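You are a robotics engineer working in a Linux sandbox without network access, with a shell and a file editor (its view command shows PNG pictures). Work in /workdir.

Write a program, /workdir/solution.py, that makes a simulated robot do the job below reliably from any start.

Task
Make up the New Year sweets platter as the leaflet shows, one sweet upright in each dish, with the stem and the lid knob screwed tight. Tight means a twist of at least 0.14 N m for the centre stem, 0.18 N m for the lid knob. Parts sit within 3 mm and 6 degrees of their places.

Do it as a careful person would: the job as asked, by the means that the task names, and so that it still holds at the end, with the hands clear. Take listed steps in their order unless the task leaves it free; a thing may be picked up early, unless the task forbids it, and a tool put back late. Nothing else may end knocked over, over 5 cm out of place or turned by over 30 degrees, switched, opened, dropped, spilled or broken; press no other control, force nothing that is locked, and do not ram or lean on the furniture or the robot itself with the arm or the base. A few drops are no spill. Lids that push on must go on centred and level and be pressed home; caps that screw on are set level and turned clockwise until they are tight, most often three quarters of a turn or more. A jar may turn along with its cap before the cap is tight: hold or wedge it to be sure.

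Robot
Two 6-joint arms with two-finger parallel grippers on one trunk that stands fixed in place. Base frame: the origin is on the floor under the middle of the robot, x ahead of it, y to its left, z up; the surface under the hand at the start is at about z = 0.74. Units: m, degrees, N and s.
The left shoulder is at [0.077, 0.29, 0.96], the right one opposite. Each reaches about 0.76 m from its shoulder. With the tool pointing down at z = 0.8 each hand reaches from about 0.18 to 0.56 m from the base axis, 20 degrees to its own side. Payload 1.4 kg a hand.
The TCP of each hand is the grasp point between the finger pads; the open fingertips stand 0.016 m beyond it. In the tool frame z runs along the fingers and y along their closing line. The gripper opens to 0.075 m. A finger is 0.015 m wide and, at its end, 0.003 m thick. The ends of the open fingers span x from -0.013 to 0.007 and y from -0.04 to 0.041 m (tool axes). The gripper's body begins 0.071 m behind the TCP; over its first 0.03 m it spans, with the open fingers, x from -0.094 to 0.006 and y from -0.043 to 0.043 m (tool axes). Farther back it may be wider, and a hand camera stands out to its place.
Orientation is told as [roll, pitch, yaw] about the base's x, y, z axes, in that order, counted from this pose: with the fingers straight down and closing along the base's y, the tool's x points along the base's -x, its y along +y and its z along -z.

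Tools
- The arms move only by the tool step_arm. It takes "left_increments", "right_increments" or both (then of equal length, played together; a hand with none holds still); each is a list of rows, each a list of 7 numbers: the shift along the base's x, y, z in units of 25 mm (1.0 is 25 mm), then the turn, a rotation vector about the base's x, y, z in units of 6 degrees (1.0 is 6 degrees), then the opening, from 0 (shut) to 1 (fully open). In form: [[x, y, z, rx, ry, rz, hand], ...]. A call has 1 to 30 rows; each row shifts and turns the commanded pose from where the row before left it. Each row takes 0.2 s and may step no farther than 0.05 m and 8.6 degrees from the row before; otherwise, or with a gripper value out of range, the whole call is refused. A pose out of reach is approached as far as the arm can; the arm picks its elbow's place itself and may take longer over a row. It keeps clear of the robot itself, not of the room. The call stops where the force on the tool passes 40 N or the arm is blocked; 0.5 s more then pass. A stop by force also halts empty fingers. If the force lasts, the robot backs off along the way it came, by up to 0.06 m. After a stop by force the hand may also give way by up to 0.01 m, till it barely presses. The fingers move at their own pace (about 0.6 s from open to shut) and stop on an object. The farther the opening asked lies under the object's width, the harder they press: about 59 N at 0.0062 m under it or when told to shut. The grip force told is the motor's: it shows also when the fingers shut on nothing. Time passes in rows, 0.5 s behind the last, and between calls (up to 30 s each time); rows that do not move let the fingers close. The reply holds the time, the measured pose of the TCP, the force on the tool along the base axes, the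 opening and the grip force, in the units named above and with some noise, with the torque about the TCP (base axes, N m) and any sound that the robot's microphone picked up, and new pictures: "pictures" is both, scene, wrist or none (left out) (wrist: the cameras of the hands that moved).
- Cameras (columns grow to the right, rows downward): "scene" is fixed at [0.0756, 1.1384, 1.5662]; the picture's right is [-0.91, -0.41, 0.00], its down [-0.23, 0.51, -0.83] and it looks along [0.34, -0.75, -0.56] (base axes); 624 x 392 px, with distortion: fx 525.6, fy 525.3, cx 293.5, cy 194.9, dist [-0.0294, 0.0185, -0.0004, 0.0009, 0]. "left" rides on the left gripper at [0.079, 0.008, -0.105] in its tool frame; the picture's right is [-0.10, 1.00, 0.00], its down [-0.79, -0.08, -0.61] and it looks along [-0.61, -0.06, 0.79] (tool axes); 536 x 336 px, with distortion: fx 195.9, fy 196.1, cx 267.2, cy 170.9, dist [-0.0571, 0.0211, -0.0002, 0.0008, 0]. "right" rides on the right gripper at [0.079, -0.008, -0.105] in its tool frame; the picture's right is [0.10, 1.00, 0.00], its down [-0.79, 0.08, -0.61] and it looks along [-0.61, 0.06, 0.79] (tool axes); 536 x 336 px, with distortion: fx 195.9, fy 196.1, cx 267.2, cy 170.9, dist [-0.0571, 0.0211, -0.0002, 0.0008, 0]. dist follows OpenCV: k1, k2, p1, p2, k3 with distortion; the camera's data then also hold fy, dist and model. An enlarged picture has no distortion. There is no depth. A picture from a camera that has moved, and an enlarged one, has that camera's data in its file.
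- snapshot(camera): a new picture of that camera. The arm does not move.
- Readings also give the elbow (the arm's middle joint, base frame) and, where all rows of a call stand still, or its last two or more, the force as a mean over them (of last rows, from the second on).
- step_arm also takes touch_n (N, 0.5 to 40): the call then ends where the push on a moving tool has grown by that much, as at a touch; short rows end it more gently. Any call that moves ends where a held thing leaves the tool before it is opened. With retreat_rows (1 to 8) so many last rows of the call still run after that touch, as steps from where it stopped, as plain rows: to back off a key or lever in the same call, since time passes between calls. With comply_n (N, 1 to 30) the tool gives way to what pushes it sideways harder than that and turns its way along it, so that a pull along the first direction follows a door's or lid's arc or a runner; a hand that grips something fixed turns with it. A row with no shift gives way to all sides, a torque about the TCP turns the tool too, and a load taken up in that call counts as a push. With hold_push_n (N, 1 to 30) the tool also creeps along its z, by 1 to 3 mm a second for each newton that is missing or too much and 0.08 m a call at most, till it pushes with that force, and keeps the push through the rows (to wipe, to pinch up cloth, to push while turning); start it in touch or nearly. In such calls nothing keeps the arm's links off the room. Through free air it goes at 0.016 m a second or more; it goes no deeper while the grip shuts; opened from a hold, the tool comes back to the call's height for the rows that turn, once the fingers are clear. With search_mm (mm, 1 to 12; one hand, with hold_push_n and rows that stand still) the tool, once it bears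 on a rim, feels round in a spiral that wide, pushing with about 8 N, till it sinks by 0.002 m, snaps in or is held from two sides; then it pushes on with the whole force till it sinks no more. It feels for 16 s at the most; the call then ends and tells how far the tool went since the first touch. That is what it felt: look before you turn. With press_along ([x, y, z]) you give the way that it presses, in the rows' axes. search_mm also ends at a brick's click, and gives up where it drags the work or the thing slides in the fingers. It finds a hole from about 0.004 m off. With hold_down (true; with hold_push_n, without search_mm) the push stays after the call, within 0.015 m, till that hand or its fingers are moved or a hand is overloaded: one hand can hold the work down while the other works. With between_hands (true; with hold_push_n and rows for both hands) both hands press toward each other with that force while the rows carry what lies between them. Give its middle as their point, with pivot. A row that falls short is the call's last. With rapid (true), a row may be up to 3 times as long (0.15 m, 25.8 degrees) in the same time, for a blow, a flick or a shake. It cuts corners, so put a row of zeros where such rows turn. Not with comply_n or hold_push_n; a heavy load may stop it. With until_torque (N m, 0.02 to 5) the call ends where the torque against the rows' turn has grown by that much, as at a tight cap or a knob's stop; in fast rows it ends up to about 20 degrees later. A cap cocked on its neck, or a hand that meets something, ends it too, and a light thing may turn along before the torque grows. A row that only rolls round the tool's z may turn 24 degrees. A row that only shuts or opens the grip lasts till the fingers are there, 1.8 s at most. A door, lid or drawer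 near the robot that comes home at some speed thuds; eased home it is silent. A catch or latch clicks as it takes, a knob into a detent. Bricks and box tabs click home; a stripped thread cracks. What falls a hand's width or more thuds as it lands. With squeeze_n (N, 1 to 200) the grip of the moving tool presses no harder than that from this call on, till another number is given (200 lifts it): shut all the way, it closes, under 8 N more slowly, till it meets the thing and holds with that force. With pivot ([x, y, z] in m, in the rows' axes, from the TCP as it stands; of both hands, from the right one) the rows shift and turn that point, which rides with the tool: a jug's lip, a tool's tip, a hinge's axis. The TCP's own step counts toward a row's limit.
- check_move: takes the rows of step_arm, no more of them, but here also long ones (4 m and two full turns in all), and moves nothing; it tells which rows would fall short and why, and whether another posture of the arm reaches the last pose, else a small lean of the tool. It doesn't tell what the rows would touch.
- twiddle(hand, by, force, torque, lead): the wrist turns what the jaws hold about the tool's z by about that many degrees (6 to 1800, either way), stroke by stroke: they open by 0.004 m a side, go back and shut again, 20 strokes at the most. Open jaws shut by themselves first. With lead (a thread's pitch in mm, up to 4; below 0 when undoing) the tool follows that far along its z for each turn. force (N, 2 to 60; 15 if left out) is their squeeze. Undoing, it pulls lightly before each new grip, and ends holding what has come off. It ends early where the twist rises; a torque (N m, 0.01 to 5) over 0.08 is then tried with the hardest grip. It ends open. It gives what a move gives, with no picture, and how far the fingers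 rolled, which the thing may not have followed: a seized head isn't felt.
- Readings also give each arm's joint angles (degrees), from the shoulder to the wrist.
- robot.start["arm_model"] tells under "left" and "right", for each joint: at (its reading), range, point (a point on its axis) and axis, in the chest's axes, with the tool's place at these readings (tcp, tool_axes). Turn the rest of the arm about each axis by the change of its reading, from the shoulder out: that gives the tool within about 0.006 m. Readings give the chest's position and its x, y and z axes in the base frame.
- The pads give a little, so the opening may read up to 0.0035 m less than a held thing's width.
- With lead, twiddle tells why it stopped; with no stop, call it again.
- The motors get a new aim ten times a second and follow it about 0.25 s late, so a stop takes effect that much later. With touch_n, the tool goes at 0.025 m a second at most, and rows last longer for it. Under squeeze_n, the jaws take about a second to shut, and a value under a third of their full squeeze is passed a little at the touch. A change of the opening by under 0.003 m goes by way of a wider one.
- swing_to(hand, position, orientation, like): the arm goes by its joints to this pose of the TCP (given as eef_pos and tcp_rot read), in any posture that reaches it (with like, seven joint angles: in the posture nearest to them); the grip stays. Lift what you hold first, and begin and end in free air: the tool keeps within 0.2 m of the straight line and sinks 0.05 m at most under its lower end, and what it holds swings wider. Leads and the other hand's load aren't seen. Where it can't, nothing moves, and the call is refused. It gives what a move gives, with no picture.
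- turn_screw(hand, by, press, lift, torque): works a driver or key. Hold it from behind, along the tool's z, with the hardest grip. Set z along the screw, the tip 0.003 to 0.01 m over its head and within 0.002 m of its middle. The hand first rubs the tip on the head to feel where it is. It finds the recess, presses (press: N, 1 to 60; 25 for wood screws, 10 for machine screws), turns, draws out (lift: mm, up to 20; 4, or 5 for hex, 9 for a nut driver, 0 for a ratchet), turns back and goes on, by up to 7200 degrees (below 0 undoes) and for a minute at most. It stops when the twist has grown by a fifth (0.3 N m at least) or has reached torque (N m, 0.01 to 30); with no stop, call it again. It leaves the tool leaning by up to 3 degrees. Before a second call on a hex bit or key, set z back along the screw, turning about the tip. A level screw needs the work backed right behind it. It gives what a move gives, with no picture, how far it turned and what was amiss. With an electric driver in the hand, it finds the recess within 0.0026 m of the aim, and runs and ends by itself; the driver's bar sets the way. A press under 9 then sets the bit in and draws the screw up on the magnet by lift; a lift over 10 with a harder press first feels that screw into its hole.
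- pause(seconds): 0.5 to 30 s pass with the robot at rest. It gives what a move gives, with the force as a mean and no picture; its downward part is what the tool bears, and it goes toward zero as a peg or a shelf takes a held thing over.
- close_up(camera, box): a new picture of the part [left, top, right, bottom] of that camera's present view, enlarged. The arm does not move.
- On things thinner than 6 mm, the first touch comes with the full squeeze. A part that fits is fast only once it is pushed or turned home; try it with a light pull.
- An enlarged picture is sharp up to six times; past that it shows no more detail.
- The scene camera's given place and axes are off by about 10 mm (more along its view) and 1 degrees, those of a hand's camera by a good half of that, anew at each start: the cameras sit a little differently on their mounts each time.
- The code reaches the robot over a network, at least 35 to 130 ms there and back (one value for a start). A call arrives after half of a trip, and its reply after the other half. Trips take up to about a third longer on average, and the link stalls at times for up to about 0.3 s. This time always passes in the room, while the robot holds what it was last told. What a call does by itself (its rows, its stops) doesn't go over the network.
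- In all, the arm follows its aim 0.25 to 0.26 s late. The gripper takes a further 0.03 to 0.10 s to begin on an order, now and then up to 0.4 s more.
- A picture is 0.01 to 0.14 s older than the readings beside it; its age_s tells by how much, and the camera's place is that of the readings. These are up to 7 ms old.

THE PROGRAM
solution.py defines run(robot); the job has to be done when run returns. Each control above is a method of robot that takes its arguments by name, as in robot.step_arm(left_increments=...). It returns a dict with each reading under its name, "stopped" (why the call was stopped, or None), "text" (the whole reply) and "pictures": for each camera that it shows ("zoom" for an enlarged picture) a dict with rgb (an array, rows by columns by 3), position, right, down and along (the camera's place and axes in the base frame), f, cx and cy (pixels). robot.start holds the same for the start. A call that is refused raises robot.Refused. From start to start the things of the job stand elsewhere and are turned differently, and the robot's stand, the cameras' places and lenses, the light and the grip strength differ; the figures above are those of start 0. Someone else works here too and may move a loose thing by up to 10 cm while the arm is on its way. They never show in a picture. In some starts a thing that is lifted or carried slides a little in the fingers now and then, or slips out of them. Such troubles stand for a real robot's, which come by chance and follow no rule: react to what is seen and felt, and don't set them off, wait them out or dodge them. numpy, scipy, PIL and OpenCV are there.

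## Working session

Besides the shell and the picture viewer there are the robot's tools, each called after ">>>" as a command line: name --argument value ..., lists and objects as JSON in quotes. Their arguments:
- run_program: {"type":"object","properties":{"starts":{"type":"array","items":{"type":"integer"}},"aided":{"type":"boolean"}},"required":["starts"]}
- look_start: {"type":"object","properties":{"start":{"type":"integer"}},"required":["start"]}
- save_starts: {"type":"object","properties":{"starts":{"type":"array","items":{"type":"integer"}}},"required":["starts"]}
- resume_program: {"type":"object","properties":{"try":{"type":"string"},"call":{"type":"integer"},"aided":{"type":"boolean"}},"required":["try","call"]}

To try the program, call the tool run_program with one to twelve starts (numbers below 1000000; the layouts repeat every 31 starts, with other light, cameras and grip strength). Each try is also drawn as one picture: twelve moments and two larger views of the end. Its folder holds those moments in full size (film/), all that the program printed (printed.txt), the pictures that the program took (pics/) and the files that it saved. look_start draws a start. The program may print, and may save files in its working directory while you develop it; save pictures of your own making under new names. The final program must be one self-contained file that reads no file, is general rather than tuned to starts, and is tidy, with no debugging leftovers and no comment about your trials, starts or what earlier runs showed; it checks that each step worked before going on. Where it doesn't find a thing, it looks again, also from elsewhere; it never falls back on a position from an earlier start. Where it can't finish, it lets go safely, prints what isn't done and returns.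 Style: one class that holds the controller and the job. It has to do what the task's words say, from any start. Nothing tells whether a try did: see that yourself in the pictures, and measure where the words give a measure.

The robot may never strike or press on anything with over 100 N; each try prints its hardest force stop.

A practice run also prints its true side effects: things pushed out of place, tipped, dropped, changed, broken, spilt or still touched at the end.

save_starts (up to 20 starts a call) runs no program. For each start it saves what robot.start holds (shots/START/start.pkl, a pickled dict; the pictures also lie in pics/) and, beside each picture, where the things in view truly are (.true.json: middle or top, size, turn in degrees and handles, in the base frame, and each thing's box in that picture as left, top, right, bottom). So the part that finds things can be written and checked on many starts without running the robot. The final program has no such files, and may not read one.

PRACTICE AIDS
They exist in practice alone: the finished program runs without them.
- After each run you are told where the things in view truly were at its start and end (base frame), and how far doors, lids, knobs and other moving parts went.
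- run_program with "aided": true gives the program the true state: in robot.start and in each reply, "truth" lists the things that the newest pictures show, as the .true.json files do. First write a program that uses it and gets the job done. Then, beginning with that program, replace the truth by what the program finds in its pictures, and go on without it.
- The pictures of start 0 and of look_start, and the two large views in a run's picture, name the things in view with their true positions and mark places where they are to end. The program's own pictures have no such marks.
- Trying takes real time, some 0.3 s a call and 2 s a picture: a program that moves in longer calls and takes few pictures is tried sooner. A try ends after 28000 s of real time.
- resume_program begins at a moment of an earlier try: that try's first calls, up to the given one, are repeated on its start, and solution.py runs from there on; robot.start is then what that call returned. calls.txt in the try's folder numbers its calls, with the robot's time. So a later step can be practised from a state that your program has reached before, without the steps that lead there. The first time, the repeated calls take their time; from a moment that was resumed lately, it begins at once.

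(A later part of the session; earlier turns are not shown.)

```bash
cd /workdir && cat src/a_geometry.py src/b_shapes.py
```

```text
"""Makes up the New Year sweets platter, guided by the two hand cameras."""
from itertools import product
from types import SimpleNamespace

import cv2
import numpy as np

# ---------------------------------------------------------------- geometry

DEG = np.pi / 180
UP = np.array([0.0, 0.0, 1.0])
TABLE = 0.74


def rotation(vector):
    return cv2.Rodrigues(np.array(vector, float))[0]


def turn_of(R):
    return cv2.Rodrigues(np.array(R, float))[0].ravel()


def rx(angle):
    return rotation([angle, 0, 0])


def ry(angle):
    return rotation([0, angle, 0])


def rz(angle):
    return rotation([0, 0, angle])


def pose(position=(0, 0, 0), R=np.eye(3)):
    T = np.eye(4)
    T[:3, :3], T[:3, 3] = R, position
    return T


def inverse(T):
    return pose(-T[:3, :3].T @ T[:3, 3], T[:3, :3].T)


def apply(T, points):
    return np.asarray(points) @ T[:3, :3].T + T[:3, 3]


def moved(T, step):
    """T shifted by step[:3] and turned about its own origin by step[3:], in the outer axes."""
    return pose(T[:3, 3] + step[:3], rotation(step[3:]) @ T[:3, :3])


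def step_between(A, B):
    return np.r_[B[:3, 3] - A[:3, 3], turn_of(B[:3, :3] @ A[:3, :3].T)]


def raised(T, height):
    return pose(T[:3, 3] + height * UP, T[:3, :3])


def standing(xy, yaw=0.0):
    return pose([*xy, TABLE], rz(yaw))


def heading(T):
    return np.arctan2(T[1, 0] - T[0, 1], T[0, 0] + T[1, 1])


def lean_of(T):
    return np.arccos(np.clip(T[2, 2], -1, 1))


def apart(A, B):
    """The level distance between two poses."""
    return np.linalg.norm(A[:2, 3] - B[:2, 3])


def wrapped(angle, period=2 * np.pi):
    return (angle + period / 2) % period - period / 2


def unit(v):
    return v / np.linalg.norm(v, axis=-1, keepdims=True)


def skew(v):
    return np.array([[0, -v[2], v[1]], [v[2], 0, -v[0]], [-v[1], v[0], 0]])


def turning_about(centre, point):
    """Turns a body's shift and turn as told at centre into those as told at point."""
    return np.block([[np.eye(3), skew(centre - point)], [np.zeros((3, 3)), np.eye(3)]])


# ---------------------------------------------------------------- the arms

SIDES = {"left": 1.0, "right": -1.0}
DOWN = np.diag([-1.0, 1.0, -1.0])
WRIST_TO_TCP = np.array([0.044, 0.0, 0.1663])
UPPER_ARM, FOREARM, WRIST_DROP = 0.264, np.array([0.245, 0.0, 0.06]), 0.074
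JOINT_LOW = np.array([-148, -88, 24, -88, 2, -118]) * DEG
JOINT_HIGH = np.array([173, 118, 175, 88, 178, 118]) * DEG
LINK_MASSES = np.array([1.4, 1.0, 0.45, 0.4, 0.7])
STIFFNESS = np.array([80, 80, 80, 10, 10, 10])
SAG = np.array([0, 0.18, 0.1, 0, 0, 0]) * DEG
SHOULDER, PLUNGERS = np.eye(6)[1], [1, 3]
TRUNK_FRONT = 0.16


def arm_base(side):
    return np.array([0.06, 0.3 * SIDES[side], 0.96])


def bearing(side, T):
    x, y = T[:2, 3] - arm_base(side)[:2]
    return np.arctan2(y, x)


def chain(side, q):
    """The tool's pose, and a point on and the direction of each joint's axis."""
    s, base = SIDES[side], arm_base(side)
    swing = rz(-s * q[0])
    shoulder = base + 0.02 * swing[:, 0]
    elbow = shoulder + UPPER_ARM * (swing @ ry(q[1]))[:, 2]
    wrist = elbow + swing @ ry(q[1] + q[2] - np.pi / 2) @ FOREARM
    pitched = swing @ ry(q[1] + q[2] + q[3] - np.pi)
    hand = wrist - WRIST_DROP * pitched[:, 2]
    leant = pitched @ rx(s * (q[4] - np.pi / 2))
    R = leant @ rz(s * q[5]) @ DOWN
    points = np.array([base, shoulder, elbow, wrist, hand, hand])
    axes = np.array([-s * UP, swing[:, 1], swing[:, 1], swing[:, 1], s * pitched[:, 0], s * leant[:, 2]])
    return pose(hand + R @ WRIST_TO_TCP, R), points, axes


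def forward(side, q):
    return chain(side, q)[0]


def jacobian(side, q, point):
    """How a body that rides on the tool shifts at this point, and turns, with each joint."""
    _, points, axes = chain(side, q)
    return np.vstack([np.cross(axes, point - points).T, axes.T])


def joints_at(side, T, straightest=0.0):
    """The joint angles for a tool pose; where it is too far, the elbow goes as straight as allowed."""
    s, R = SIDES[side], T[:3, :3]
    hand = T[:3, 3] - R @ WRIST_TO_TCP - arm_base(side)
    swing = np.arctan2(hand[1], hand[0])
    M = rz(-swing) @ R @ DOWN
    pitch = np.arctan2(M[0, 2], M[2, 2])
    out = np.hypot(hand[0], hand[1]) - 0.02 + WRIST_DROP * np.sin(pitch)
    up = hand[2] + WRIST_DROP * np.cos(pitch)
    a, b, crook = UPPER_ARM, np.linalg.norm(FOREARM), np.arctan2(FOREARM[2], FOREARM[0])
    bend = max(straightest - crook, np.arccos(np.clip((out * out + up * up - a * a - b * b) / (2 * a * b), -1, 1)))
    shoulder = np.arctan2(out, up) - np.arctan2(b * np.sin(bend), a + b * np.cos(bend))
    elbow = bend + crook
    return np.array([-s * swing, shoulder, elbow, pitch + np.pi - shoulder - elbow,
                     np.pi / 2 - s * np.arcsin(np.clip(M[1, 2], -1, 1)), s * np.arctan2(M[1, 0], M[1, 1])])


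def joint_room(q):
    return min((q - JOINT_LOW).min(), (JOINT_HIGH - q).min())


def gravity_torques(side, q):
    T, points, axes = chain(side, q)
    centres = np.vstack([(points[1:5] + points[2:]) / 2, points[5] + 0.06 * T[:3, 2]])
    weights = np.triu(np.ones((6, 5)), -1) * LINK_MASSES * 9.81
    levers = weights @ centres - weights.sum(1)[:, None] * points
    return (axes * np.cross(levers, -UP)).sum(1)


def read_pose(reply, side):
    roll, pitch, yaw = np.array(reply[side + "_tcp_rot"]) * DEG
    return pose(reply[side + "_eef_pos"], rz(yaw) @ ry(pitch) @ rx(roll) @ DOWN)


def on_grid(T):
    """The robot rounds each commanded position to a tenth of a millimetre."""
    return pose(T[:3, 3].round(4), T[:3, :3])


def angles_of(T):
    """Roll, pitch and yaw in degrees, as the robot tells a tool's orientation."""
    M = T[:3, :3] @ DOWN
    return np.array([np.arctan2(M[2, 1], M[2, 2]), -np.arcsin(M[2, 0]), np.arctan2(M[1, 0], M[0, 0])]) / DEG


def read_joints(reply, side):
    """The joint readings, with their rounding evened out by the tool's pose."""
    q = np.delete(reply[side + "_joint angles"], 2) * DEG
    T = forward(side, q)
    weight = 1 / np.repeat([1.5e-4, 7e-4], 3)
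    A = np.vstack([jacobian(side, q, T[:3, 3]) * weight[:, None], np.eye(6) / 6e-4])
    b = np.r_[step_between(T, read_pose(reply, side)) * weight, np.zeros(6)]
    return q + np.linalg.lstsq(A, b, rcond=None)[0]


def tool_axes(yaw, tilt=0.0):
    """Fingers down and closing level, leant by tilt so that they point out along yaw."""
    return rz(yaw) @ ry(-tilt) @ DOWN


def sweep(side, A, B, reach):
    """Tool poses from A to B that swing round the shoulder, drawn in to reach, and keep a held thing level."""
    base, ends = arm_base(side)[:2], []
    for T in (A, B):
        x, y = T[:2, 3] - base
        swing, twist = np.arctan2(y, x), heading(T[:3, :3] @ DOWN)
        lean = turn_of(rz(-twist) @ T[:3, :3] @ DOWN)
        ends.append(np.r_[np.hypot(x, y), swing, T[2, 3], swing + wrapped(twist - swing), lean])
    way, strides = ends[:1], np.array([0.03, 0.07, 0.03, 0.13, 0.13, 0.13, 0.13])
    for corner in [np.r_[min(end[0], reach), end[1:]] for end in ends] + ends[1:]:
        way += [*np.linspace(way[-1], corner, int(np.ceil(np.linalg.norm((corner - way[-1]) / strides))) + 1)[1:]]
    return [pose([*(base + out * rz(swing)[:2, 0]), z], rz(twist) @ rotation(lean) @ DOWN)
            for out, swing, z, twist, *lean in way]


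# The readings come from the motors. The tool lies off them by the gears' give and play, which are
# the robot's own, and by errors that are measured anew each time: the joints' zeros (0:6), the
# camera's seat (6:12) and the arm's seat (12:17).
GIVE = np.array([0, 0.048, 0, 0.62, 1.68, 0]) * DEG
PLAY = np.array([0.19, 0.09, 0.025, 0.045, 0.12, 0.1]) * DEG
ERROR_MEANS = np.r_[np.zeros(16), -1.0 * DEG]
ERROR_SPREADS = np.r_[[3 * DEG] * 6, [0.008] * 3, [0.6 * DEG] * 3, [0.012] * 3, 0.3 * DEG, 0.45 * DEG]
ERROR_DRIFTS = np.r_[[0.04 * DEG] * 6, np.zeros(11)]


def arm_seat(side, errors):
    base = pose(arm_base(side))
    return moved(base, np.r_[errors[12:17], 0]) @ inverse(base)


def true_tool(side, bent, errors):
    """The tool's true pose for joint readings that give and play have been added to."""
    return arm_seat(side, errors) @ forward(side, bent + errors[:6])


def sensitivity(side, bent, errors, mount, point):
    """How a thing that the camera sees at this point seems to shift and turn with each error."""
    tool = true_tool(side, bent, errors)
    eye = apply(tool, mount[:3, 3] + errors[6:9])
    return np.hstack([jacobian(side, bent + errors[:6], apply(inverse(arm_seat(side, errors)), point)),
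                      turning_about(eye, point) @ np.kron(np.eye(2), tool[:3, :3]),
                      turning_about(arm_base(side), point)[:, :5]])


def rough_readings(side, T, errors):
    return joints_at(side, inverse(arm_seat(side, errors)) @ T, JOINT_LOW[2] + errors[2] + 2 * DEG) - errors[:6]


def readings_for(side, T, errors):
    """The joint readings at which the tool truly has this pose, or comes near it."""
    q = rough_readings(side, T, errors)
    return np.clip(q - GIVE * gravity_torques(side, q), JOINT_LOW + 1.5 * DEG, JOINT_HIGH - 1.5 * DEG)


def friction_lag(side, q):
    """How far a joint's aim must lead it to make it move."""
    return ([0.34, 0.31, 0.78, 0.45, 0.69, 0.68] + np.abs(gravity_torques(side, q)) * [0, 0.11, 0, 0.5, 0, 0]) * DEG


def pushing(side, q, force):
    """How far the joints' aims must lie beyond them for the tool to push with this force."""
    return force @ jacobian(side, q, forward(side, q)[:3, 3])[:3] / STIFFNESS


# ---------------------------------------------------------------- the things and the hand
# A thing's frame has its origin under its middle, with z up. A dish's x points to its curved wall,
# an ingot's x along its length and the platter's x through a bay that takes a cream dish.

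PLATTER_RADIUS, RIM_BORE, RIM_TOP, RIB_TOP, FLOOR, HUB_TOP = 0.1189, 0.1108, 0.0157, 0.0142, 0.006, 0.0115
DISH_ARC, DISH_MIDDLE, DISH_FLAT, DISH_GAP, DISH_WALL, DISH_TOP = 0.1074, 0.0655, 0.0236, 0.0021, 0.0026, 0.024
DISH_FLOOR, LID_TOP, BOSS_TOP, STUD_LENGTH, THREAD_LENGTH = 0.004, 0.038, 0.051, 0.0125, 0.004
LEAFLET_FOOT = np.array([[0.15, 0.21, 0], [0, 0.21, 0], [0, -0.21, 0], [0.15, -0.21, 0]])
DISHES, SWEETS, SMALL = ("cream", "green"), ("jelly", "ingot"), ("jelly", "ingot", "stem", "knob")
LEANS = dict(jelly=(77, 180), ingot=(75, 142), stem=(90,), knob=(90,))  # at which a fallen thing comes to rest

# socket: the height of the part that meets its seat first; leeway: how far off it may land and still go in;
# folds: in how many turns it looks the same; patch: the tint, radius and height of its telling colour.
KINDS = {key: SimpleNamespace(name=name, count=count, radius=radius, weight=weight, socket=socket, leeway=leeway,
                              folds=folds, patch=patch)
         for key, name, count, radius, weight, socket, leeway, folds, patch in [
    ("platter", "platter", 1, 0.119, 0, 0, 0.003, 6, ("red", 0.11, 0.01)),
    ("stem", "centre stem", 1, 0.013, 0.54, 0, 0.0009, 24, ("gold", 0.014, 0.022)),
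    ("cream", "cream dish", 3, 0.058, 0.41, 0, 0.0014, 1, ("pale", 0.04, 0.015)),
    ("green", "green dish", 3, 0.058, 0.41, 0, 0.0014, 1, ("green", 0.04, 0.015)),
    ("jelly", "jelly cup", 3, 0.022, 0.46, 0, 0.002, 24, ("gold", 0.018, 0.025)),
    ("ingot", "chocolate ingot", 3, 0.024, 0.6, 0, 0.002, 2, ("gold", 0.018, 0.016)),
    ("lid", "lid", 1, 0.118, 1.5, LID_TOP, 0.0015, 24, ("red", 0.014, 0.046)),
    ("knob", "lid knob", 1, 0.014, 0.4, 0, 0.0009, 24, ("gold", 0.014, 0.013))]}

# Mixes of red, green and blue that rise into a thing, whatever lies behind it.
RED, GOLD, WHITE = (0.7, -0.7, 0), (0, 1, -1.3), (-0.3, 0.3, 1)
GREEN, ORANGE, GREY = (-1, 0.8, 0.2), (0.7, 0, -1), (-1, -0.5, 2)
LIGHT, DARK, LIT_RED, LIT_GREEN = (0.4, 0.7, 0.7), (-0.4, -0.7, -0.7), (1, -0.2, -0.2), (0.2, 1, 0.6)


def ring(radius, z, across=None, corners=48):
    a = np.linspace(0, 2 * np.pi, corners + 1)
    return np.c_[radius * np.cos(a), (across or radius) * np.sin(a), np.full(len(a), z)]


def dome(radius, z0, z1):
    return [ring(radius * np.cos(a), z0 + (z1 - z0) * np.sin(a)) for a in (0, 0.3, 0.6, 0.9, 1.2, 1.5)]


def petal(inset, z):
    """A dish's outline, anticlockwise."""
    radius, flat, gap = DISH_ARC - inset, DISH_FLAT + inset, DISH_GAP + inset
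    half = (flat / 2 - gap) / np.cos(30 * DEG)
    a = np.linspace(-1, 1, 25) * (30 * DEG - np.arcsin(gap / radius))
    xy = np.vstack([[flat, -half], np.c_[radius * np.cos(a), radius * np.sin(a)], [flat, half], [flat, -half]])
    return np.c_[xy - [DISH_MIDDLE, 0], np.full(len(xy), z)]


def trace(line, count):
    """Evenly spaced points along a line of corners, and its direction at each."""
    s = np.r_[0, np.cumsum(np.linalg.norm(np.diff(line, axis=0), axis=1))]
    at = (np.arange(count) + 0.5) / count * s[-1]
    ahead, here, behind = (np.transpose([np.interp(at + d * s[-1] / count, s, c) for c in line.T])
                           for d in (0.3, 0, -0.3))
    return here, unit(ahead - behind)


def crease(line, count, colour, sign=1, facing=(-2, 2)):
    """Edge rows along a level line: point, direction, the way the colour rises, the colour,
    and the range in which the line's right-hand side must face the eye for the edge to show."""
    points, along = trace(line, count)
    return np.c_[points, along, sign * np.cross(UP, along), np.tile(np.r_[colour, facing], (count, 1))]


def lump(lines, colour, count):
    """A convex body whose outline is an edge."""
    return np.vstack(lines), colour, count


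# A finger's cuts: tool z, its two edges in x, its inner and outer face beyond half the opening.
FINGER = np.array([[0.016, 0.0052, -0.0069, 0.0003, 0.0029], [-0.007, 0.006, -0.0255, 0.0003, 0.0062],
                   [-0.032, 0.006, -0.0524, 0.003, 0.02], [-0.06, 0.006, -0.08, 0.003, 0.03]])


def finger_lumps(width, pieces=3):
    cuts = [[[x, width / 2 + y, z] for x, y in product(sizes[:2], sizes[2:])] for z, *sizes in FINGER]
    return [np.vstack(cuts[k:k + 2]) * [1, side, 1] for k in range(pieces) for side in (1, -1)]


def hand_points(width):
    """Points all over the hand and its camera, in the tool's frame."""
    def block(*spans, pitch=0.011):
        axes = [np.linspace(low, high, int((high - low) / pitch) + 2) for low, high in spans]
        return np.stack(np.meshgrid(*axes), -1).reshape(-1, 3)

    cuts = [[np.interp(-z, -FINGER[:, 0], sizes) for sizes in FINGER.T] for z in np.arange(0.016, -0.06, -0.005)]
    finger = np.vstack([block((x1, x0), (y0, y1), (z, z), pitch=0.007) for z, x0, x1, y0, y1 in cuts])
    finger += [0, width / 2, 0]
    half = max(0.05, width / 2 + 0.033)
    return np.vstack([finger, finger * [1, -1, 1], block((-0.094, 0.006), (-half, half), (-0.07, -0.06)),
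                      block((-0.075, -0.013), (-0.031, 0.031), (-0.2, -0.08), pitch=0.03),
                      block((0.0, 0.102), (-0.023, 0.023), (-0.133, -0.103), pitch=0.016)])


def looks():
    """For each kind, its creases and its lumps."""
    rim, bore = petal(0, DISH_TOP), petal(DISH_WALL, DISH_TOP)
    edge, turned_to, turned_away = ring(PLATTER_RADIUS, RIM_TOP, corners=120), (0.15, 2), (-2, -0.1)
    ribs = [crease(np.array([[r0, y, RIB_TOP], [r1, y, RIB_TOP]]) @ rz(a).T, 12, LIGHT, 1, turned_to)
            for a in np.arange(30, 360, 60) * DEG for r0, r1, y in ((0.026, 0.1, -0.0004), (0.1, 0.026, 0.0004))]
    return dict(
        platter=([crease(edge, 110, RED, 1, (-2, 0.05)), crease(edge, 110, LIT_RED, 1, (0.2, 2)),
                  crease(ring(RIM_BORE, RIM_TOP, corners=120), 90, LIGHT, -1, (-2, -0.2)),
                  crease(ring(0.0201, HUB_TOP), 24, LIGHT, 1, turned_to), *ribs], []),
        cream=([crease(rim, 80, WHITE), crease(bore, 70, LIGHT, -1, turned_away)], []),
        green=([crease(rim, 80, GREEN, 1, (-2, 0.1)), crease(rim, 80, LIT_GREEN, 1, (0.1, 2)),
                crease(bore, 70, LIT_GREEN, -1, turned_away), crease(petal(0, 0.002), 40, GREEN, 1, turned_to)], []),
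        jelly=([crease(ring(0.022, 0.032), 36, WHITE), crease(ring(0.0182, 0.032), 30, ORANGE)],
               [lump([ring(0.0146, 0), ring(0.0195, 0.03)], ORANGE, 40),
                lump([ring(0.022, 0.032), ring(0.022, 0.031)], None, 0)]),
        ingot=([], [lump([ring(0.0168, 0, 0.0111), ring(0.021, 0.0167, 0.0139)], GOLD, 50),
                    lump([ring(0.024, 0.0202, 0.0165), ring(0.0213, 0.0222, 0.0149)], GOLD, 60),
                    lump(dome(0.0108, 0.0202, 0.031), GOLD, 30)]),
        knob=([], [lump([ring(0.0137, 0), ring(0.0137, 0.0132), *dome(0.0129, 0.0132, 0.026)], GOLD, 60)]),
        stem=([], [lump([ring(0.01215, 0), ring(0.01215, 0.039)], GOLD, 60),
                   lump([ring(0.0028, 0.039), ring(0.0028, 0.066), ring(0.0015, 0.068)], GREY, 24)]),
        lid=([crease(ring(0.0039, BOSS_TOP), 10, RED, -1)],
             [lump([ring(0.015, LID_TOP), ring(0.015, BOSS_TOP)], RED, 36)]),
        skirt=([], [lump([ring(r, z, corners=120) for r, z in ((0.1179, 0), (0.1179, 0.0337), (0.109, LID_TOP))],
                         GREY, 90)]),
        leaflet=([crease(LEAFLET_FOOT, 120, GREY)], []),
        fingers=([], [lump([piece], DARK, 50) for piece in finger_lumps(0.075)]))


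def reliefs():
    """For each kind, level lines with their width as seen from above; no width means filled."""
    dish = [(petal(0, 0.003), 0), (petal(DISH_WALL / 2, DISH_TOP), DISH_WALL)]
    ribs = [(np.array([[0, 0, RIB_TOP], [RIM_BORE, 0, RIB_TOP]]) @ rz(a).T, 0.003) for a in np.arange(30, 360, 60) * DEG]
    return dict(platter=[(ring(PLATTER_RADIUS, FLOOR), 0), (ring(0.115, RIM_TOP), 0.008), (ring(0.003, 0.024), 0), *ribs],
                cream=dish, green=dish, jelly=[(ring(0.022, 0.032), 0)],
                ingot=[(ring(0.024, 0.022, 0.0165), 0), (ring(0.011, 0.031), 0)], knob=[(ring(0.014, 0.026), 0)],
                stem=[(ring(0.0124, 0.039), 0), (ring(0.003, 0.068), 0)],
                lid=[(ring(0.118, LID_TOP), 0), (ring(0.015, BOSS_TOP), 0)])


LOOKS, RELIEFS = looks(), reliefs()


def body_points(kind):
    """Points round a thing's top and foot."""
    top = np.vstack([trace(line, 40)[0] for line, _ in RELIEFS[kind]])
    return np.vstack([top, top * [1, 1, 0]])


def middle_of(kind):
    return KINDS[kind].patch[2] * UP


def laid(kind, T):
    """A small thing's pose, raised or lowered until it touches the table."""
    return raised(T, TABLE - min(apply(T, points)[:, 2].min() for points, _, _ in LOOKS[kind][1]))


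def lying(kind, place, yaw, lean):
    """The pose of a thing that is tipped about its x, with its middle at this place."""
    return pose(place, rz(yaw) @ rx(lean)) @ pose(-middle_of(kind))


def contours(eye, lumps):
    """Edge rows along the outline that a union of convex lumps shows to the eye."""
    ahead = unit(-eye)
    across = unit(np.cross(ahead, [0.01, 0.02, 1]))
    axes = np.c_[across, np.cross(ahead, across), ahead]

    def flat(points):
        p = (points - eye) @ axes
        return p[:, :2] / np.maximum(p[:, 2:], 1e-3)

    hulls = [p[cv2.convexHull(np.float32(1000 * flat(p)), returnPoints=False)[:, 0]] for p, _, _ in lumps]
    hulls = [np.vstack([h, h[:1]]) for h in hulls]
    rows = []
    for hull, (body, colour, count) in zip(hulls, lumps):
        if colour is None:
            continue
        points, along = trace(hull, count)
        shown = np.ones(count, bool)
        for other in (flat(h) for h in hulls if h is not hull):
            sides, offsets = unit(np.diff(other, axis=0)), flat(points)[:, None] - other[:-1]
            shown &= (sides[:, 0] * offsets[..., 1] - sides[:, 1] * offsets[..., 0]).min(1) < -0.001
        rows.append(np.c_[points, along, unit(body.mean(0) - points), np.tile(colour, (count, 1))][shown])
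    return rows


def edges(parts, eye):
    """The edges that a rigid group of (look, pose) shows to an eye, both in the group's frame."""
    rows = []
    for look, T in parts:
        (creases, lumps), own_eye = LOOKS[look], apply(inverse(T), eye)
        found = contours(own_eye, lumps) if lumps else []
        if creases:
            c = np.vstack(creases)
            facing = (np.cross(c[:, 3:6], UP) * unit(own_eye - c[:, :3])).sum(1)
            found.append(c[(facing > c[:, 12]) & (facing <= c[:, 13]), :12])
        e = np.vstack(found)
        rows.append(np.c_[apply(T, e[:, :3]), e[:, 3:6] @ T[:3, :3].T, e[:, 6:9] @ T[:3, :3].T, e[:, 9:]])
    return np.vstack(rows)


def alone(kind):
    return [(look, np.eye(4)) for look in (("lid", "skirt") if kind == "lid" else (kind,))]
```

```bash
cd /workdir && cat src/c_vision.py src/d_plan.py
```

```text
# ---------------------------------------------------------------- measuring in pictures


def camera_pose(picture):
    U, _, V = np.linalg.svd(np.c_[picture["right"], picture["down"], picture["along"]])
    return pose(picture["position"], U @ V)


def lens_of(picture):
    return dict(focal=np.array([picture["f"], picture.get("fy", picture["f"])]),
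                centre=np.array([picture["cx"], picture["cy"]]), size=np.array(picture["rgb"].shape[1::-1]),
                dist=np.array(picture.get("dist", np.zeros(5)), float))


def project(view, points):
    p = (np.asarray(points) - view.T[:3, 3]) @ view.T[:3, :3]
    x, y = p[..., 0] / np.maximum(p[..., 2], 1e-3), p[..., 1] / np.maximum(p[..., 2], 1e-3)
    k1, k2, p1, p2, k3 = view.dist
    r2 = np.minimum(x * x + y * y, 4.0)
    gain = 1 + r2 * (k1 + r2 * (k2 + r2 * k3))
    bent = x * gain + 2 * p1 * x * y + p2 * (r2 + 2 * x * x), y * gain + p1 * (r2 + 2 * y * y) + 2 * p2 * x * y
    return np.stack(bent, -1) * view.focal + view.centre


def rays(view, pixels):
    K = np.array([[view.focal[0], 0, view.centre[0]], [0, view.focal[1], view.centre[1]], [0, 0, 1]])
    xy = cv2.undistortPoints(np.reshape(pixels, (-1, 1, 2)).astype(float), K, view.dist)[:, 0]
    return np.c_[xy, np.ones(len(xy))] @ view.T[:3, :3].T


def on_level(view, pixels, z):
    """Where the rays through these pixels meet the level z."""
    r = rays(view, pixels)
    return view.T[:3, 3] + r * ((z - view.T[2, 3]) / np.minimum(r[:, 2], -1e-3))[:, None]


def pixels_per_metre(view, T):
    return view.focal[0] / max(0.05, (T[:3, 3] - view.T[:3, 3]) @ view.T[:3, 2])


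def sample(image, pixels):
    pixels = np.float32(pixels)
    return cv2.remap(image, pixels[..., 0], pixels[..., 1], cv2.INTER_LINEAR)


def paint(view, image, points, value, margin):
    """Fills the outline that these points have in the picture, widened by margin (pixels)."""
    hull = cv2.convexHull(np.int32(np.clip(project(view, points), -3000, 3000)))
    cv2.fillConvexPoly(image, hull, value)
    cv2.polylines(image, [hull], True, value, 2 * int(margin) + 1)


def beside_hand(view, tool, width):
    """1 where the picture shows something else than its own hand."""
    free = np.pad(np.ones(np.subtract(view.image.shape[:2], 4), np.float32), 2)
    half = max(0.05, width / 2 + 0.035)
    for piece in finger_lumps(width) + [np.array([*product((-0.094, 0.008), (-half, half), (-0.09, -0.058))])]:
        paint(view, free, apply(tool, piece), 0, 0.009 * view.focal[0])
    return free


def edges_in(view, parts, T):
    """A thing's edge points, their pixels, the picture's direction in which the colour rises, the colour."""
    rows = edges(parts, apply(inverse(T), view.T[:3, 3]))
    points = apply(T, rows[:, :3])
    pixels = project(view, points)
    along, rise = (project(view, points + 1e-4 * rows[:, k:k + 3] @ T[:3, :3].T) - pixels for k in (3, 6))
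    normals = unit(along[:, ::-1] * [1, -1] + 1e-12)
    return points, pixels, normals * np.sign((normals * rise).sum(1))[:, None], rows[:, 9:12]


def search(view, parts, guesses, reach, grain=0.0012):
    """The guess whose edges lie best on the picture's when slid by up to reach, and its score (0 to 1)."""
    density = pixels_per_metre(view, guesses[0])
    scale = min(1.0, 1 / (grain * density))
    span = int(reach * density * scale) + 1
    small = cv2.GaussianBlur(cv2.resize(view.image, None, fx=scale, fy=scale, interpolation=cv2.INTER_AREA), (0, 0), 0.8)
    gain = cv2.resize(view.free, small.shape[1::-1]) / (cv2.GaussianBlur(small.mean(2), (0, 0), 2) + 20)
    slopes, best = {}, (-1, guesses[0])
    for T in guesses:
        _, pixels, normals, colours = edges_in(view, parts, T)
        total = np.zeros((2 * span + 1,) * 2, np.float32)
        for (u, v), (nx, ny), colour in zip(np.int32(np.round((pixels + 0.5) * scale - 0.5)) + span, np.float32(normals), map(tuple, colours)):
            if colour not in slopes:
                slopes[colour] = [np.pad(g * gain / 0.04, 2 * span) for g in np.gradient(small @ np.float32(colour))]
            if 0 <= v < small.shape[0] + 2 * span and 0 <= u < small.shape[1] + 2 * span:
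                gy, gx = (g[v:v + 2 * span + 1, u:u + 2 * span + 1] for g in slopes[colour])
                total += np.clip(gx * nx + gy * ny - 0.5 * np.abs(gx * ny - gy * nx), 0, 1)
        v, u = np.unravel_index(total.argmax(), total.shape)
        if total[v, u] / len(pixels) > best[0]:
            middle = T[:3, 3] + 0.02 * UP
            shifted = on_level(view, project(view, middle) + np.array([u - span, v - span]) / scale, middle[2])[0]
            best = total[v, u] / len(pixels), pose(T[:3, 3] + shifted - middle, T[:3, :3])
    return best[1], best[0]


def fit(view, parts, T, spread, slack=0.002, cover=None):
    """Draws a thing's edges onto the picture's, from a pose that is at most about slack off.
    spread holds the six standard deviations by which the pose may leave T.
    cover tells for each pixel the height of the top of whatever else lies there."""
    density, start, prior = pixels_per_metre(view, T), T, np.diag(1 / np.square(spread))
    finest = max(1.0, 0.0003 * density)
    for window in np.r_[np.geomspace(max(2.0, slack * density), finest, 5), finest]:
        points, pixels, normals, colours = edges_in(view, parts, T)
        pitch = max(0.5, window / 6)
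        offsets = np.arange(-int(2.5 * window / pitch) - 2, int(2.5 * window / pitch) + 3) * pitch
        lines = pixels[:, None] + normals[:, None] * offsets[:, None]
        along = normals[:, None, ::-1] * [1, -1]
        profiles = sum(sample(view.image, lines + k * 2 * pitch * along) for k in (-1, 0, 1)) / 3
        rise = np.gradient(np.einsum("nsk,nk->ns", profiles, colours), pitch, axis=1) / (profiles.mean((1, 2)) + 20)[:, None]
        free = sample(view.free, lines) > 0.99
        shown = free[:, len(offsets) // 2] & (cover is None or sample(cover, pixels[None])[0] < points[:, 2] + 0.004)
        before, here, after = rise[:, :-2], rise[:, 1:-1], rise[:, 2:]
        peaks = np.maximum(here, 0) * (here >= before) * (here >= after) * free[:, 1:-1] * shown[:, None]
        places = offsets[1:-1] + pitch * np.clip((before - after) / np.minimum(2 * (before + after) - 4 * here, -1e-9), -0.5, 0.5)
        J = np.stack([((project(view, apply(moved(T, 1e-5 * e) @ inverse(T), points)) - pixels) * normals).sum(1) / 1e-5
                      for e in np.eye(6)], 1)
        step, each = np.zeros(6), np.arange(len(points))
        for _ in range(4):
            pick = (peaks * np.exp(-0.5 * ((places - (J @ step)[:, None]) / window) ** 2)).argmax(1)
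            found, strength = places[each, pick], peaks[each, pick]
            for _ in range(2):
                weights = np.minimum(1, strength / 0.04) ** 2 / (1 + ((found - J @ step) / (0.4 * window)) ** 2) / (0.5 * window) ** 2
                information = J.T @ (J * weights[:, None])
                step = np.linalg.solve(information + prior, J.T @ (weights * found) - prior @ step_between(start, T))
        T = moved(T, step)
    agree = (np.abs(found - J @ step) < 1.2 * finest) & (strength > 0.02)
    return SimpleNamespace(T=T, information=information, shown=shown.mean(), match=agree.sum() / max(12, shown.sum()),
                           pixels=pixels[shown], found=(pixels + normals * found[:, None])[shown], agree=agree[shown], normals=normals[shown], weights=weights[shown])


def tints(view):
    """Masks of the picture's colours, judged against the table's wood."""
    levels = np.log(cv2.GaussianBlur(view.image, (0, 0), 0.8) + 8)
    red, yellow = levels[..., 0] - levels[..., 1], levels[..., 1] - levels[..., 2]
    wood = (np.abs(red - 0.1) < 0.17) & (np.abs(yellow - 0.28) < 0.17) & (levels[..., 1] > 4.3)
    if wood.any():
        red, yellow = red - np.median(red[wood]), yellow - np.median(yellow[wood])
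    return dict(red=(red > 0.45) & (yellow < 0), green=red < -0.35, pale=(yellow < -0.055) & (np.abs(red + 0.1) < 0.1),
                gold=(yellow > 0.25) | ((yellow > 0.1) & (red > 0.12)))


def share_of(view, tint, points):
    return sample(np.float32(tints(view)[tint]), project(view, points)[None]).mean()


def patches(view, kind):
    """The places where the picture has a patch of this kind's colour and size, the clearest first."""
    (tint, radius, height), pitch = KINDS[kind].patch, 0.004
    x, y = np.mgrid[0.1:0.9:pitch, -0.8:0.85:pitch]
    points = np.stack([x, y, np.full(x.shape, TABLE + height)], -1)
    pixels = project(view, points)
    seen = sample(view.free, pixels) * (np.linalg.norm(points - view.T[:3, 3], axis=-1) < 0.6)
    tinted = sample(np.float32(tints(view)[tint]), pixels) * seen
    inner, outer = (cv2.GaussianBlur(tinted, (0, 0), k * radius / pitch)
                    / np.maximum(cv2.GaussianBlur(seen, (0, 0), k * radius / pitch), 0.5) for k in (0.5, 1.2))
    excess = inner - outer
    peaks = (excess > 0.12) & (excess >= cv2.dilate(excess, np.ones((int(radius / pitch) * 2 + 1,) * 2)))
    return points[peaks][np.argsort(-excess[peaks])][:12] - height * UP


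def turns_to_try(kind):
    folds = KINDS[kind].folds
    return [0.0] if folds == 24 else (np.arange(24 // folds) - 12 // folds) * 15 * DEG


def fit_nearby(view, parts, T, turns, reach, spread, cover=None, grain=0.0012):
    """The best fit from T turned by any of these angles and slid by up to reach; None if nothing lies there."""
    fits = []
    for sector in np.array_split(turns, 3 if len(turns) > 3 else 1):
        slid, score = search(view, parts, [moved(T, np.r_[0, 0, 0, 0, 0, a]) for a in sector], reach, grain)
        fits += [fit(view, parts, slid, spread, 0.0025, cover)] if score > 0.12 else []
    return max(fits, key=lambda f: f.match, default=None)


def places_of(view, kind, room):
    """Those of the picture's patches for this kind that don't lie on the leaflet."""
    return [place for place in patches(view, kind)
            if clearance(room, np.linspace(view.T[:3, 3], place + 0.01 * UP, 40)) > 0]


def candidates(view, kind, room):
    """Fits of an upright thing of this kind to the picture's patches."""
    spread, reach = [0.005, 0.005, 0.002, 0.01, 0.01, yaw_spread(kind)], 0.3 * KINDS[kind].patch[1] + 0.005
    fits = [fit_nearby(view, alone(kind), pose(place), turns_to_try(kind), reach, spread, grain=0.0017)
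            for place in places_of(view, kind, room)]
    return [f for f in fits if f and f.shown > 0.5]


def yaw_spread(kind, T=np.eye(4)):
    return 1e-4 if KINDS[kind].folds == 24 and lean_of(T) < 15 * DEG else 0.15


def fit_together(views, covers, kind, T):
    """Fits a thing to several views at once. Tells its pose and how well that suits them."""
    for slack, give in ((0.004, 0.15), (0.002, 0.1), (0.0015, 0.01)):
        spread = [give / 30 + 0.0007] * 3 + [give] * 2 + [min(give, yaw_spread(kind, T))]
        fits = [fit(view, alone(kind), T, spread, slack, cover) for view, cover in zip(views, covers)]
        weights = [np.linalg.inv(np.linalg.inv(f.information + np.eye(6)) + np.diag(np.repeat([0.001, 0.03], 3) ** 2))
                   * f.match ** 2 for f in fits]
        T = moved(T, np.linalg.solve(sum(weights) + np.diag(1 / np.square(spread)),
                                     sum(W @ step_between(T, f.T) for W, f in zip(weights, fits))))
    return T, sum(f.match * f.shown for f in fits) / max(0.4 * len(fits), sum(f.shown for f in fits))


def attitude(views, covers, kind, place):
    """The pose of a thing that stands, leans or lies with its middle near this place, and how well it suits."""
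    turns = [(yaw, 0) for yaw in turns_to_try(kind)]
    for lean in np.array([25, 50, 75, 92, 115, 142, 180] if kind in SMALL else []) * DEG:
        count = int(18 * np.sin(lean)) + 1 if KINDS[kind].folds == 24 else 18
        turns += [(yaw, lean) for yaw in np.arange(count) * 2 * np.pi / count]
    tries = []
    for yaw, lean in turns:
        slid = [search(view, alone(kind), [lying(kind, place, yaw, lean)], 0.018, 0.0015) for view in views]
        sights = [unit(apply(T, middle_of(kind)) - view.T[:3, 3]) for view, (T, _) in zip(views, slid)]
        across = [(np.eye(3) - np.outer(sight, sight)) * score for sight, (_, score) in zip(sights, slid)]
        crossing = np.linalg.solve(sum(across) + 1e-3 * np.eye(3),
                                   sum(A @ view.T[:3, 3] for A, view in zip(across, views)) + 1e-3 * place)
        tries.append((sum(score for _, score in slid) + 0.1 * (lean == 0), lying(kind, crossing, yaw, lean)))
    tries.sort(key=lambda item: -item[0])
    return max((fit_together(views, covers, kind, T) for _, T in tries[:6]), key=lambda item: item[1])


def settled(kind, T):
    """A measured pose, set square on the table where it nearly is; a round thing gets a level x."""
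    lean, middle = lean_of(T), apply(T, middle_of(kind))
    if lean < (14 if kind in SMALL else 3) * DEG:
        T = lying(kind, middle, heading(T), 0)
        return standing(middle[:2], heading(T)) if T[2, 3] < TABLE + 0.0045 else T
    if KINDS[kind].folds == 24:
        T = lying(kind, middle, np.arctan2(T[0, 2], -T[1, 2]), lean)
    return laid(kind, T) if kind in SMALL and T[2, 3] < laid(kind, T)[2, 3] + 0.004 else T


def doubt_of(view, kind, fitted, in_depth):
    """A fit's covariance, which allows for blur and for errors of shape, these as a share of its distance."""
    ray, small = fitted.T[:3, 3] - view.T[:3, 3], kind in SMALL
    noise = np.linalg.inv(fitted.information + np.diag([1, 1, 1] + [1e4 if small else 1] * 2 + [1]))
    noise += np.diag(np.square([0.0004] * 3 + [1.0 if small else 0.006] * 2 + [0.006]))
    blur = 0.2 / (KINDS[kind].radius * pixels_per_metre(view, fitted.T))
    noise[:3, :3] += np.outer(ray, ray) * (in_depth + blur) ** 2
    return noise


def sighting(view, thing, fitted):
    """A fit and its weight in the camera's frame."""
    noise = doubt_of(view, thing.kind, fitted, 0.032 if thing.kind in SMALL else 0.012 if thing.kind == "lid" else 0.002)
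    axes = np.kron(np.eye(2), view.T[:3, :3])
    return SimpleNamespace(view=view, thing=thing, T=inverse(view.T) @ fitted.T, weight=axes.T @ np.linalg.inv(noise) @ axes)


# ---------------------------------------------------------------- room, grasps and seats

CELL, MAP_CORNER, MAP_SIZE = 0.002, np.array([0.0, -0.9]), np.array([500, 900])


def cells(points):
    return np.int32(np.clip(np.round((points[..., :2] - MAP_CORNER) / CELL), 0, MAP_SIZE - 1))


def height_map(things, margin):
    """The height of what stands on each cell of the table, with everything widened by margin."""
    lines = []
    for thing in things:
        if lean_of(thing.T) < 20 * DEG:
            lines += [(apply(thing.T, line), width) for line, width in RELIEFS[thing.kind]]
        else:
            points = apply(thing.T, body_points(thing.kind))
            hull = points[cv2.convexHull(cells(points), returnPoints=False)[:, 0]]
            lines.append((np.c_[hull[:, :2], np.full(len(hull), points[:, 2].max())], 0))
    ground = np.full(MAP_SIZE, TABLE, np.float32)
    for line, width in sorted(lines, key=lambda item: item[0][:, 2].max()):
        corners, top = [cells(line)[:, ::-1].copy()], float(line[:, 2].max())
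        if not width:
            cv2.fillPoly(ground, corners, top)
        cv2.polylines(ground, corners, True, top, max(1, round((width + 2 * margin) / CELL)))
    return ground


def leaflet_room(leaflet):
    """Heights that keep the hands off the leaflet, which leans back from its foot."""
    x, y = np.indices(MAP_SIZE) * CELL + (MAP_CORNER - leaflet[:2, 3])[:, None, None]
    return np.float32(TABLE + np.clip((x + 0.004) * 1.6, 0, 0.3) * (np.abs(y) < LEAFLET_FOOT[0, 1] + 0.002))


def clearance(ground, points):
    return (points[..., 2] - ground[tuple(np.moveaxis(cells(points), -1, 0))]).min()


def arched(way, points, ground):
    """The poses of a way, raised in one arch that takes these points of the tool clear over the ground."""
    need = np.pad([P[2, 3] + max(0, 0.02 - clearance(ground, apply(P, points))) for P in way], 1)
    rising, falling = np.maximum.accumulate(need)[2:], np.maximum.accumulate(need[::-1])[:1:-1]
    return [raised(P, level - P[2, 3]) for P, level in zip(way, np.minimum(rising, falling))]


def distance_to_track(points, a, b):
    along = np.clip((points[..., :2] - a) @ (b - a) / max((b - a) @ (b - a), 1e-9), 0, 1)
    return np.linalg.norm(points[..., :2] - a - along[..., None] * (b - a), axis=-1)


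def pinches(places, tip_height, width, gaps, squeeze, tilts=(-10, 0, 10, 20, 30, 38, 45, 50)):
    """Grasps in a thing's frame at places (x, y, heading, drawback). The fingers close level, across the
    heading, end tip_height over the thing's foot, and stand open by gaps to take it and to let it go."""
    hands = [hand_points(width + gap) for gap in gaps]
    return [SimpleNamespace(
        tool=pose([x, y, tip_height + 0.008 * (np.cos(tilt) + max(np.sin(tilt), -np.sin(tilt) / 2))],
                  tool_axes(yaw, tilt)) @ pose([0.003, 0, -0.008]),
        width=width, openings=width + np.array(gaps), hands=hands, squeeze=squeeze, tilt=tilt,
        drawback=drawback + abs(tilt - 12 * DEG), tumbling=False)
        for (x, y, yaw, drawback), tilt in product(places, np.array(tilts) * DEG)]


def tumbles(height, width, squeeze, tilts=range(-165, 166, 5)):
    """Grasps for a fallen thing, from all round a line through it at this height."""
    found = pinches([(0, 0, np.pi / 2, 0)], 0, width, (0.016, 0.012), squeeze, tilts)
    for grasp in found:
        grasp.tool = pose(height * UP, grasp.tool[:3, :3]) @ pose([0.001, 0, -0.01])
        grasp.drawback, grasp.tumbling = 0, True
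    return found


def grasps():
    arc = [(*(rz(a) @ [DISH_ARC - DISH_WALL / 2, 0, 0] - [DISH_MIDDLE, 0, 0])[:2], a + turn, 2 * abs(a))
           for a in np.array([0, -13, 13]) * DEG for turn in (np.pi / 2, -np.pi / 2)]
    sides = [(*(rz(s * 30 * DEG) @ [0.072, -s * (DISH_GAP + DISH_WALL / 2), 0] - [DISH_MIDDLE, 0, 0])[:2],
              s * 30 * DEG + turn, 0.3) for s in (1, -1) for turn in (0, np.pi)]
    rim = [(*rz(a * DEG)[:2, 0] * 0.1149, a * DEG + turn, 0)
           for a in (*range(-10, 350, 60), *range(10, 360, 60)) for turn in (np.pi / 2, -np.pi / 2)]
    dish, middle, tight = pinches(arc + sides, 0.0125, 0.0036, (0.024, 0.01), 40), [(0, 0, 0, 0)], [(0, 0, 0, 1.5)]
    return dict(
        platter=pinches(rim, 0.008, 0.0098, (0.022, 0.016), 30, (0, 10, 20, 30)), cream=dish, green=dish,
        jelly=[*pinches(middle, 0.021, 0.043, (0.024, 0.01), 10), *pinches(tight, 0.023, 0.043, (0.012, 0.01), 10),
               *tumbles(0.0305, 0.043, 12), *tumbles(0.012, 0.034, 12, [*range(-160, -120, 5), *range(125, 161, 5)])],
        ingot=[*pinches(middle, 0.011, 0.032, (0.024, 0.009), 10), *pinches(tight, 0.015, 0.032, (0.012, 0.009), 10),
               *pinches([(0, 0, np.pi / 2, 0.8)], 0.012, 0.047, (0.022, 0.007), 10), *tumbles(0.0202, 0.0465, 12)],
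        stem=[*pinches(middle, 0.015, 0.0235, (0.026, 0.018), 45), *pinches(tight, 0.022, 0.0235, (0.014, 0.012), 45),
              *pinches([(0, 0, 0, 3)], 0.048, 0.0056, (0.03, 0.02), 20, (30, 38, 45, 50)), *tumbles(0.023, 0.0235, 45)],
        knob=[*pinches(middle, 0.0035, 0.027, (0.024, 0.016), 45), *tumbles(0.0105, 0.027, 45)],
        lid=pinches(middle, LID_TOP + 0.0025, 0.0285, (0.024, 0.016), 40))


GRASPS = grasps()
SCREW_GRASPS = dict(stem=pinches([(0, 0, 0, 0)], 0.017, 0.0235, (0.026, 0.016), 12, [15])[0],
                    knob=pinches([(0, 0, 0, 0)], 0.0045, 0.027, (0.024, 0.014), 12, [15])[0])


def seats():
    """The leaflet's places in the platter's frame. A thing is guided from entry above its seat and comes to
    rest at rest above it."""
    def seat(kind, T, entry=0.0, rest=0.0):
        return SimpleNamespace(kind=kind, T=T, entry=entry, rest=rest, thing=None)

    found = [seat("stem", pose(HUB_TOP * UP), STUD_LENGTH, THREAD_LENGTH),
             seat("lid", pose(RIM_TOP * UP), BOSS_TOP - LID_TOP + STUD_LENGTH),
             seat("knob", pose((RIM_TOP + BOSS_TOP) * UP), STUD_LENGTH, THREAD_LENGTH)]
    for k in range(6):
        bay = pose(FLOOR * UP, rz(k * 60 * DEG)) @ pose([DISH_MIDDLE + 0.001, 0, 0])
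        found += [seat(DISHES[k % 2], bay, RIB_TOP - FLOOR),
                  seat(SWEETS[k % 2], bay @ pose([0.001, 0, DISH_FLOOR], rz(np.pi / 2)))]
    return found
```

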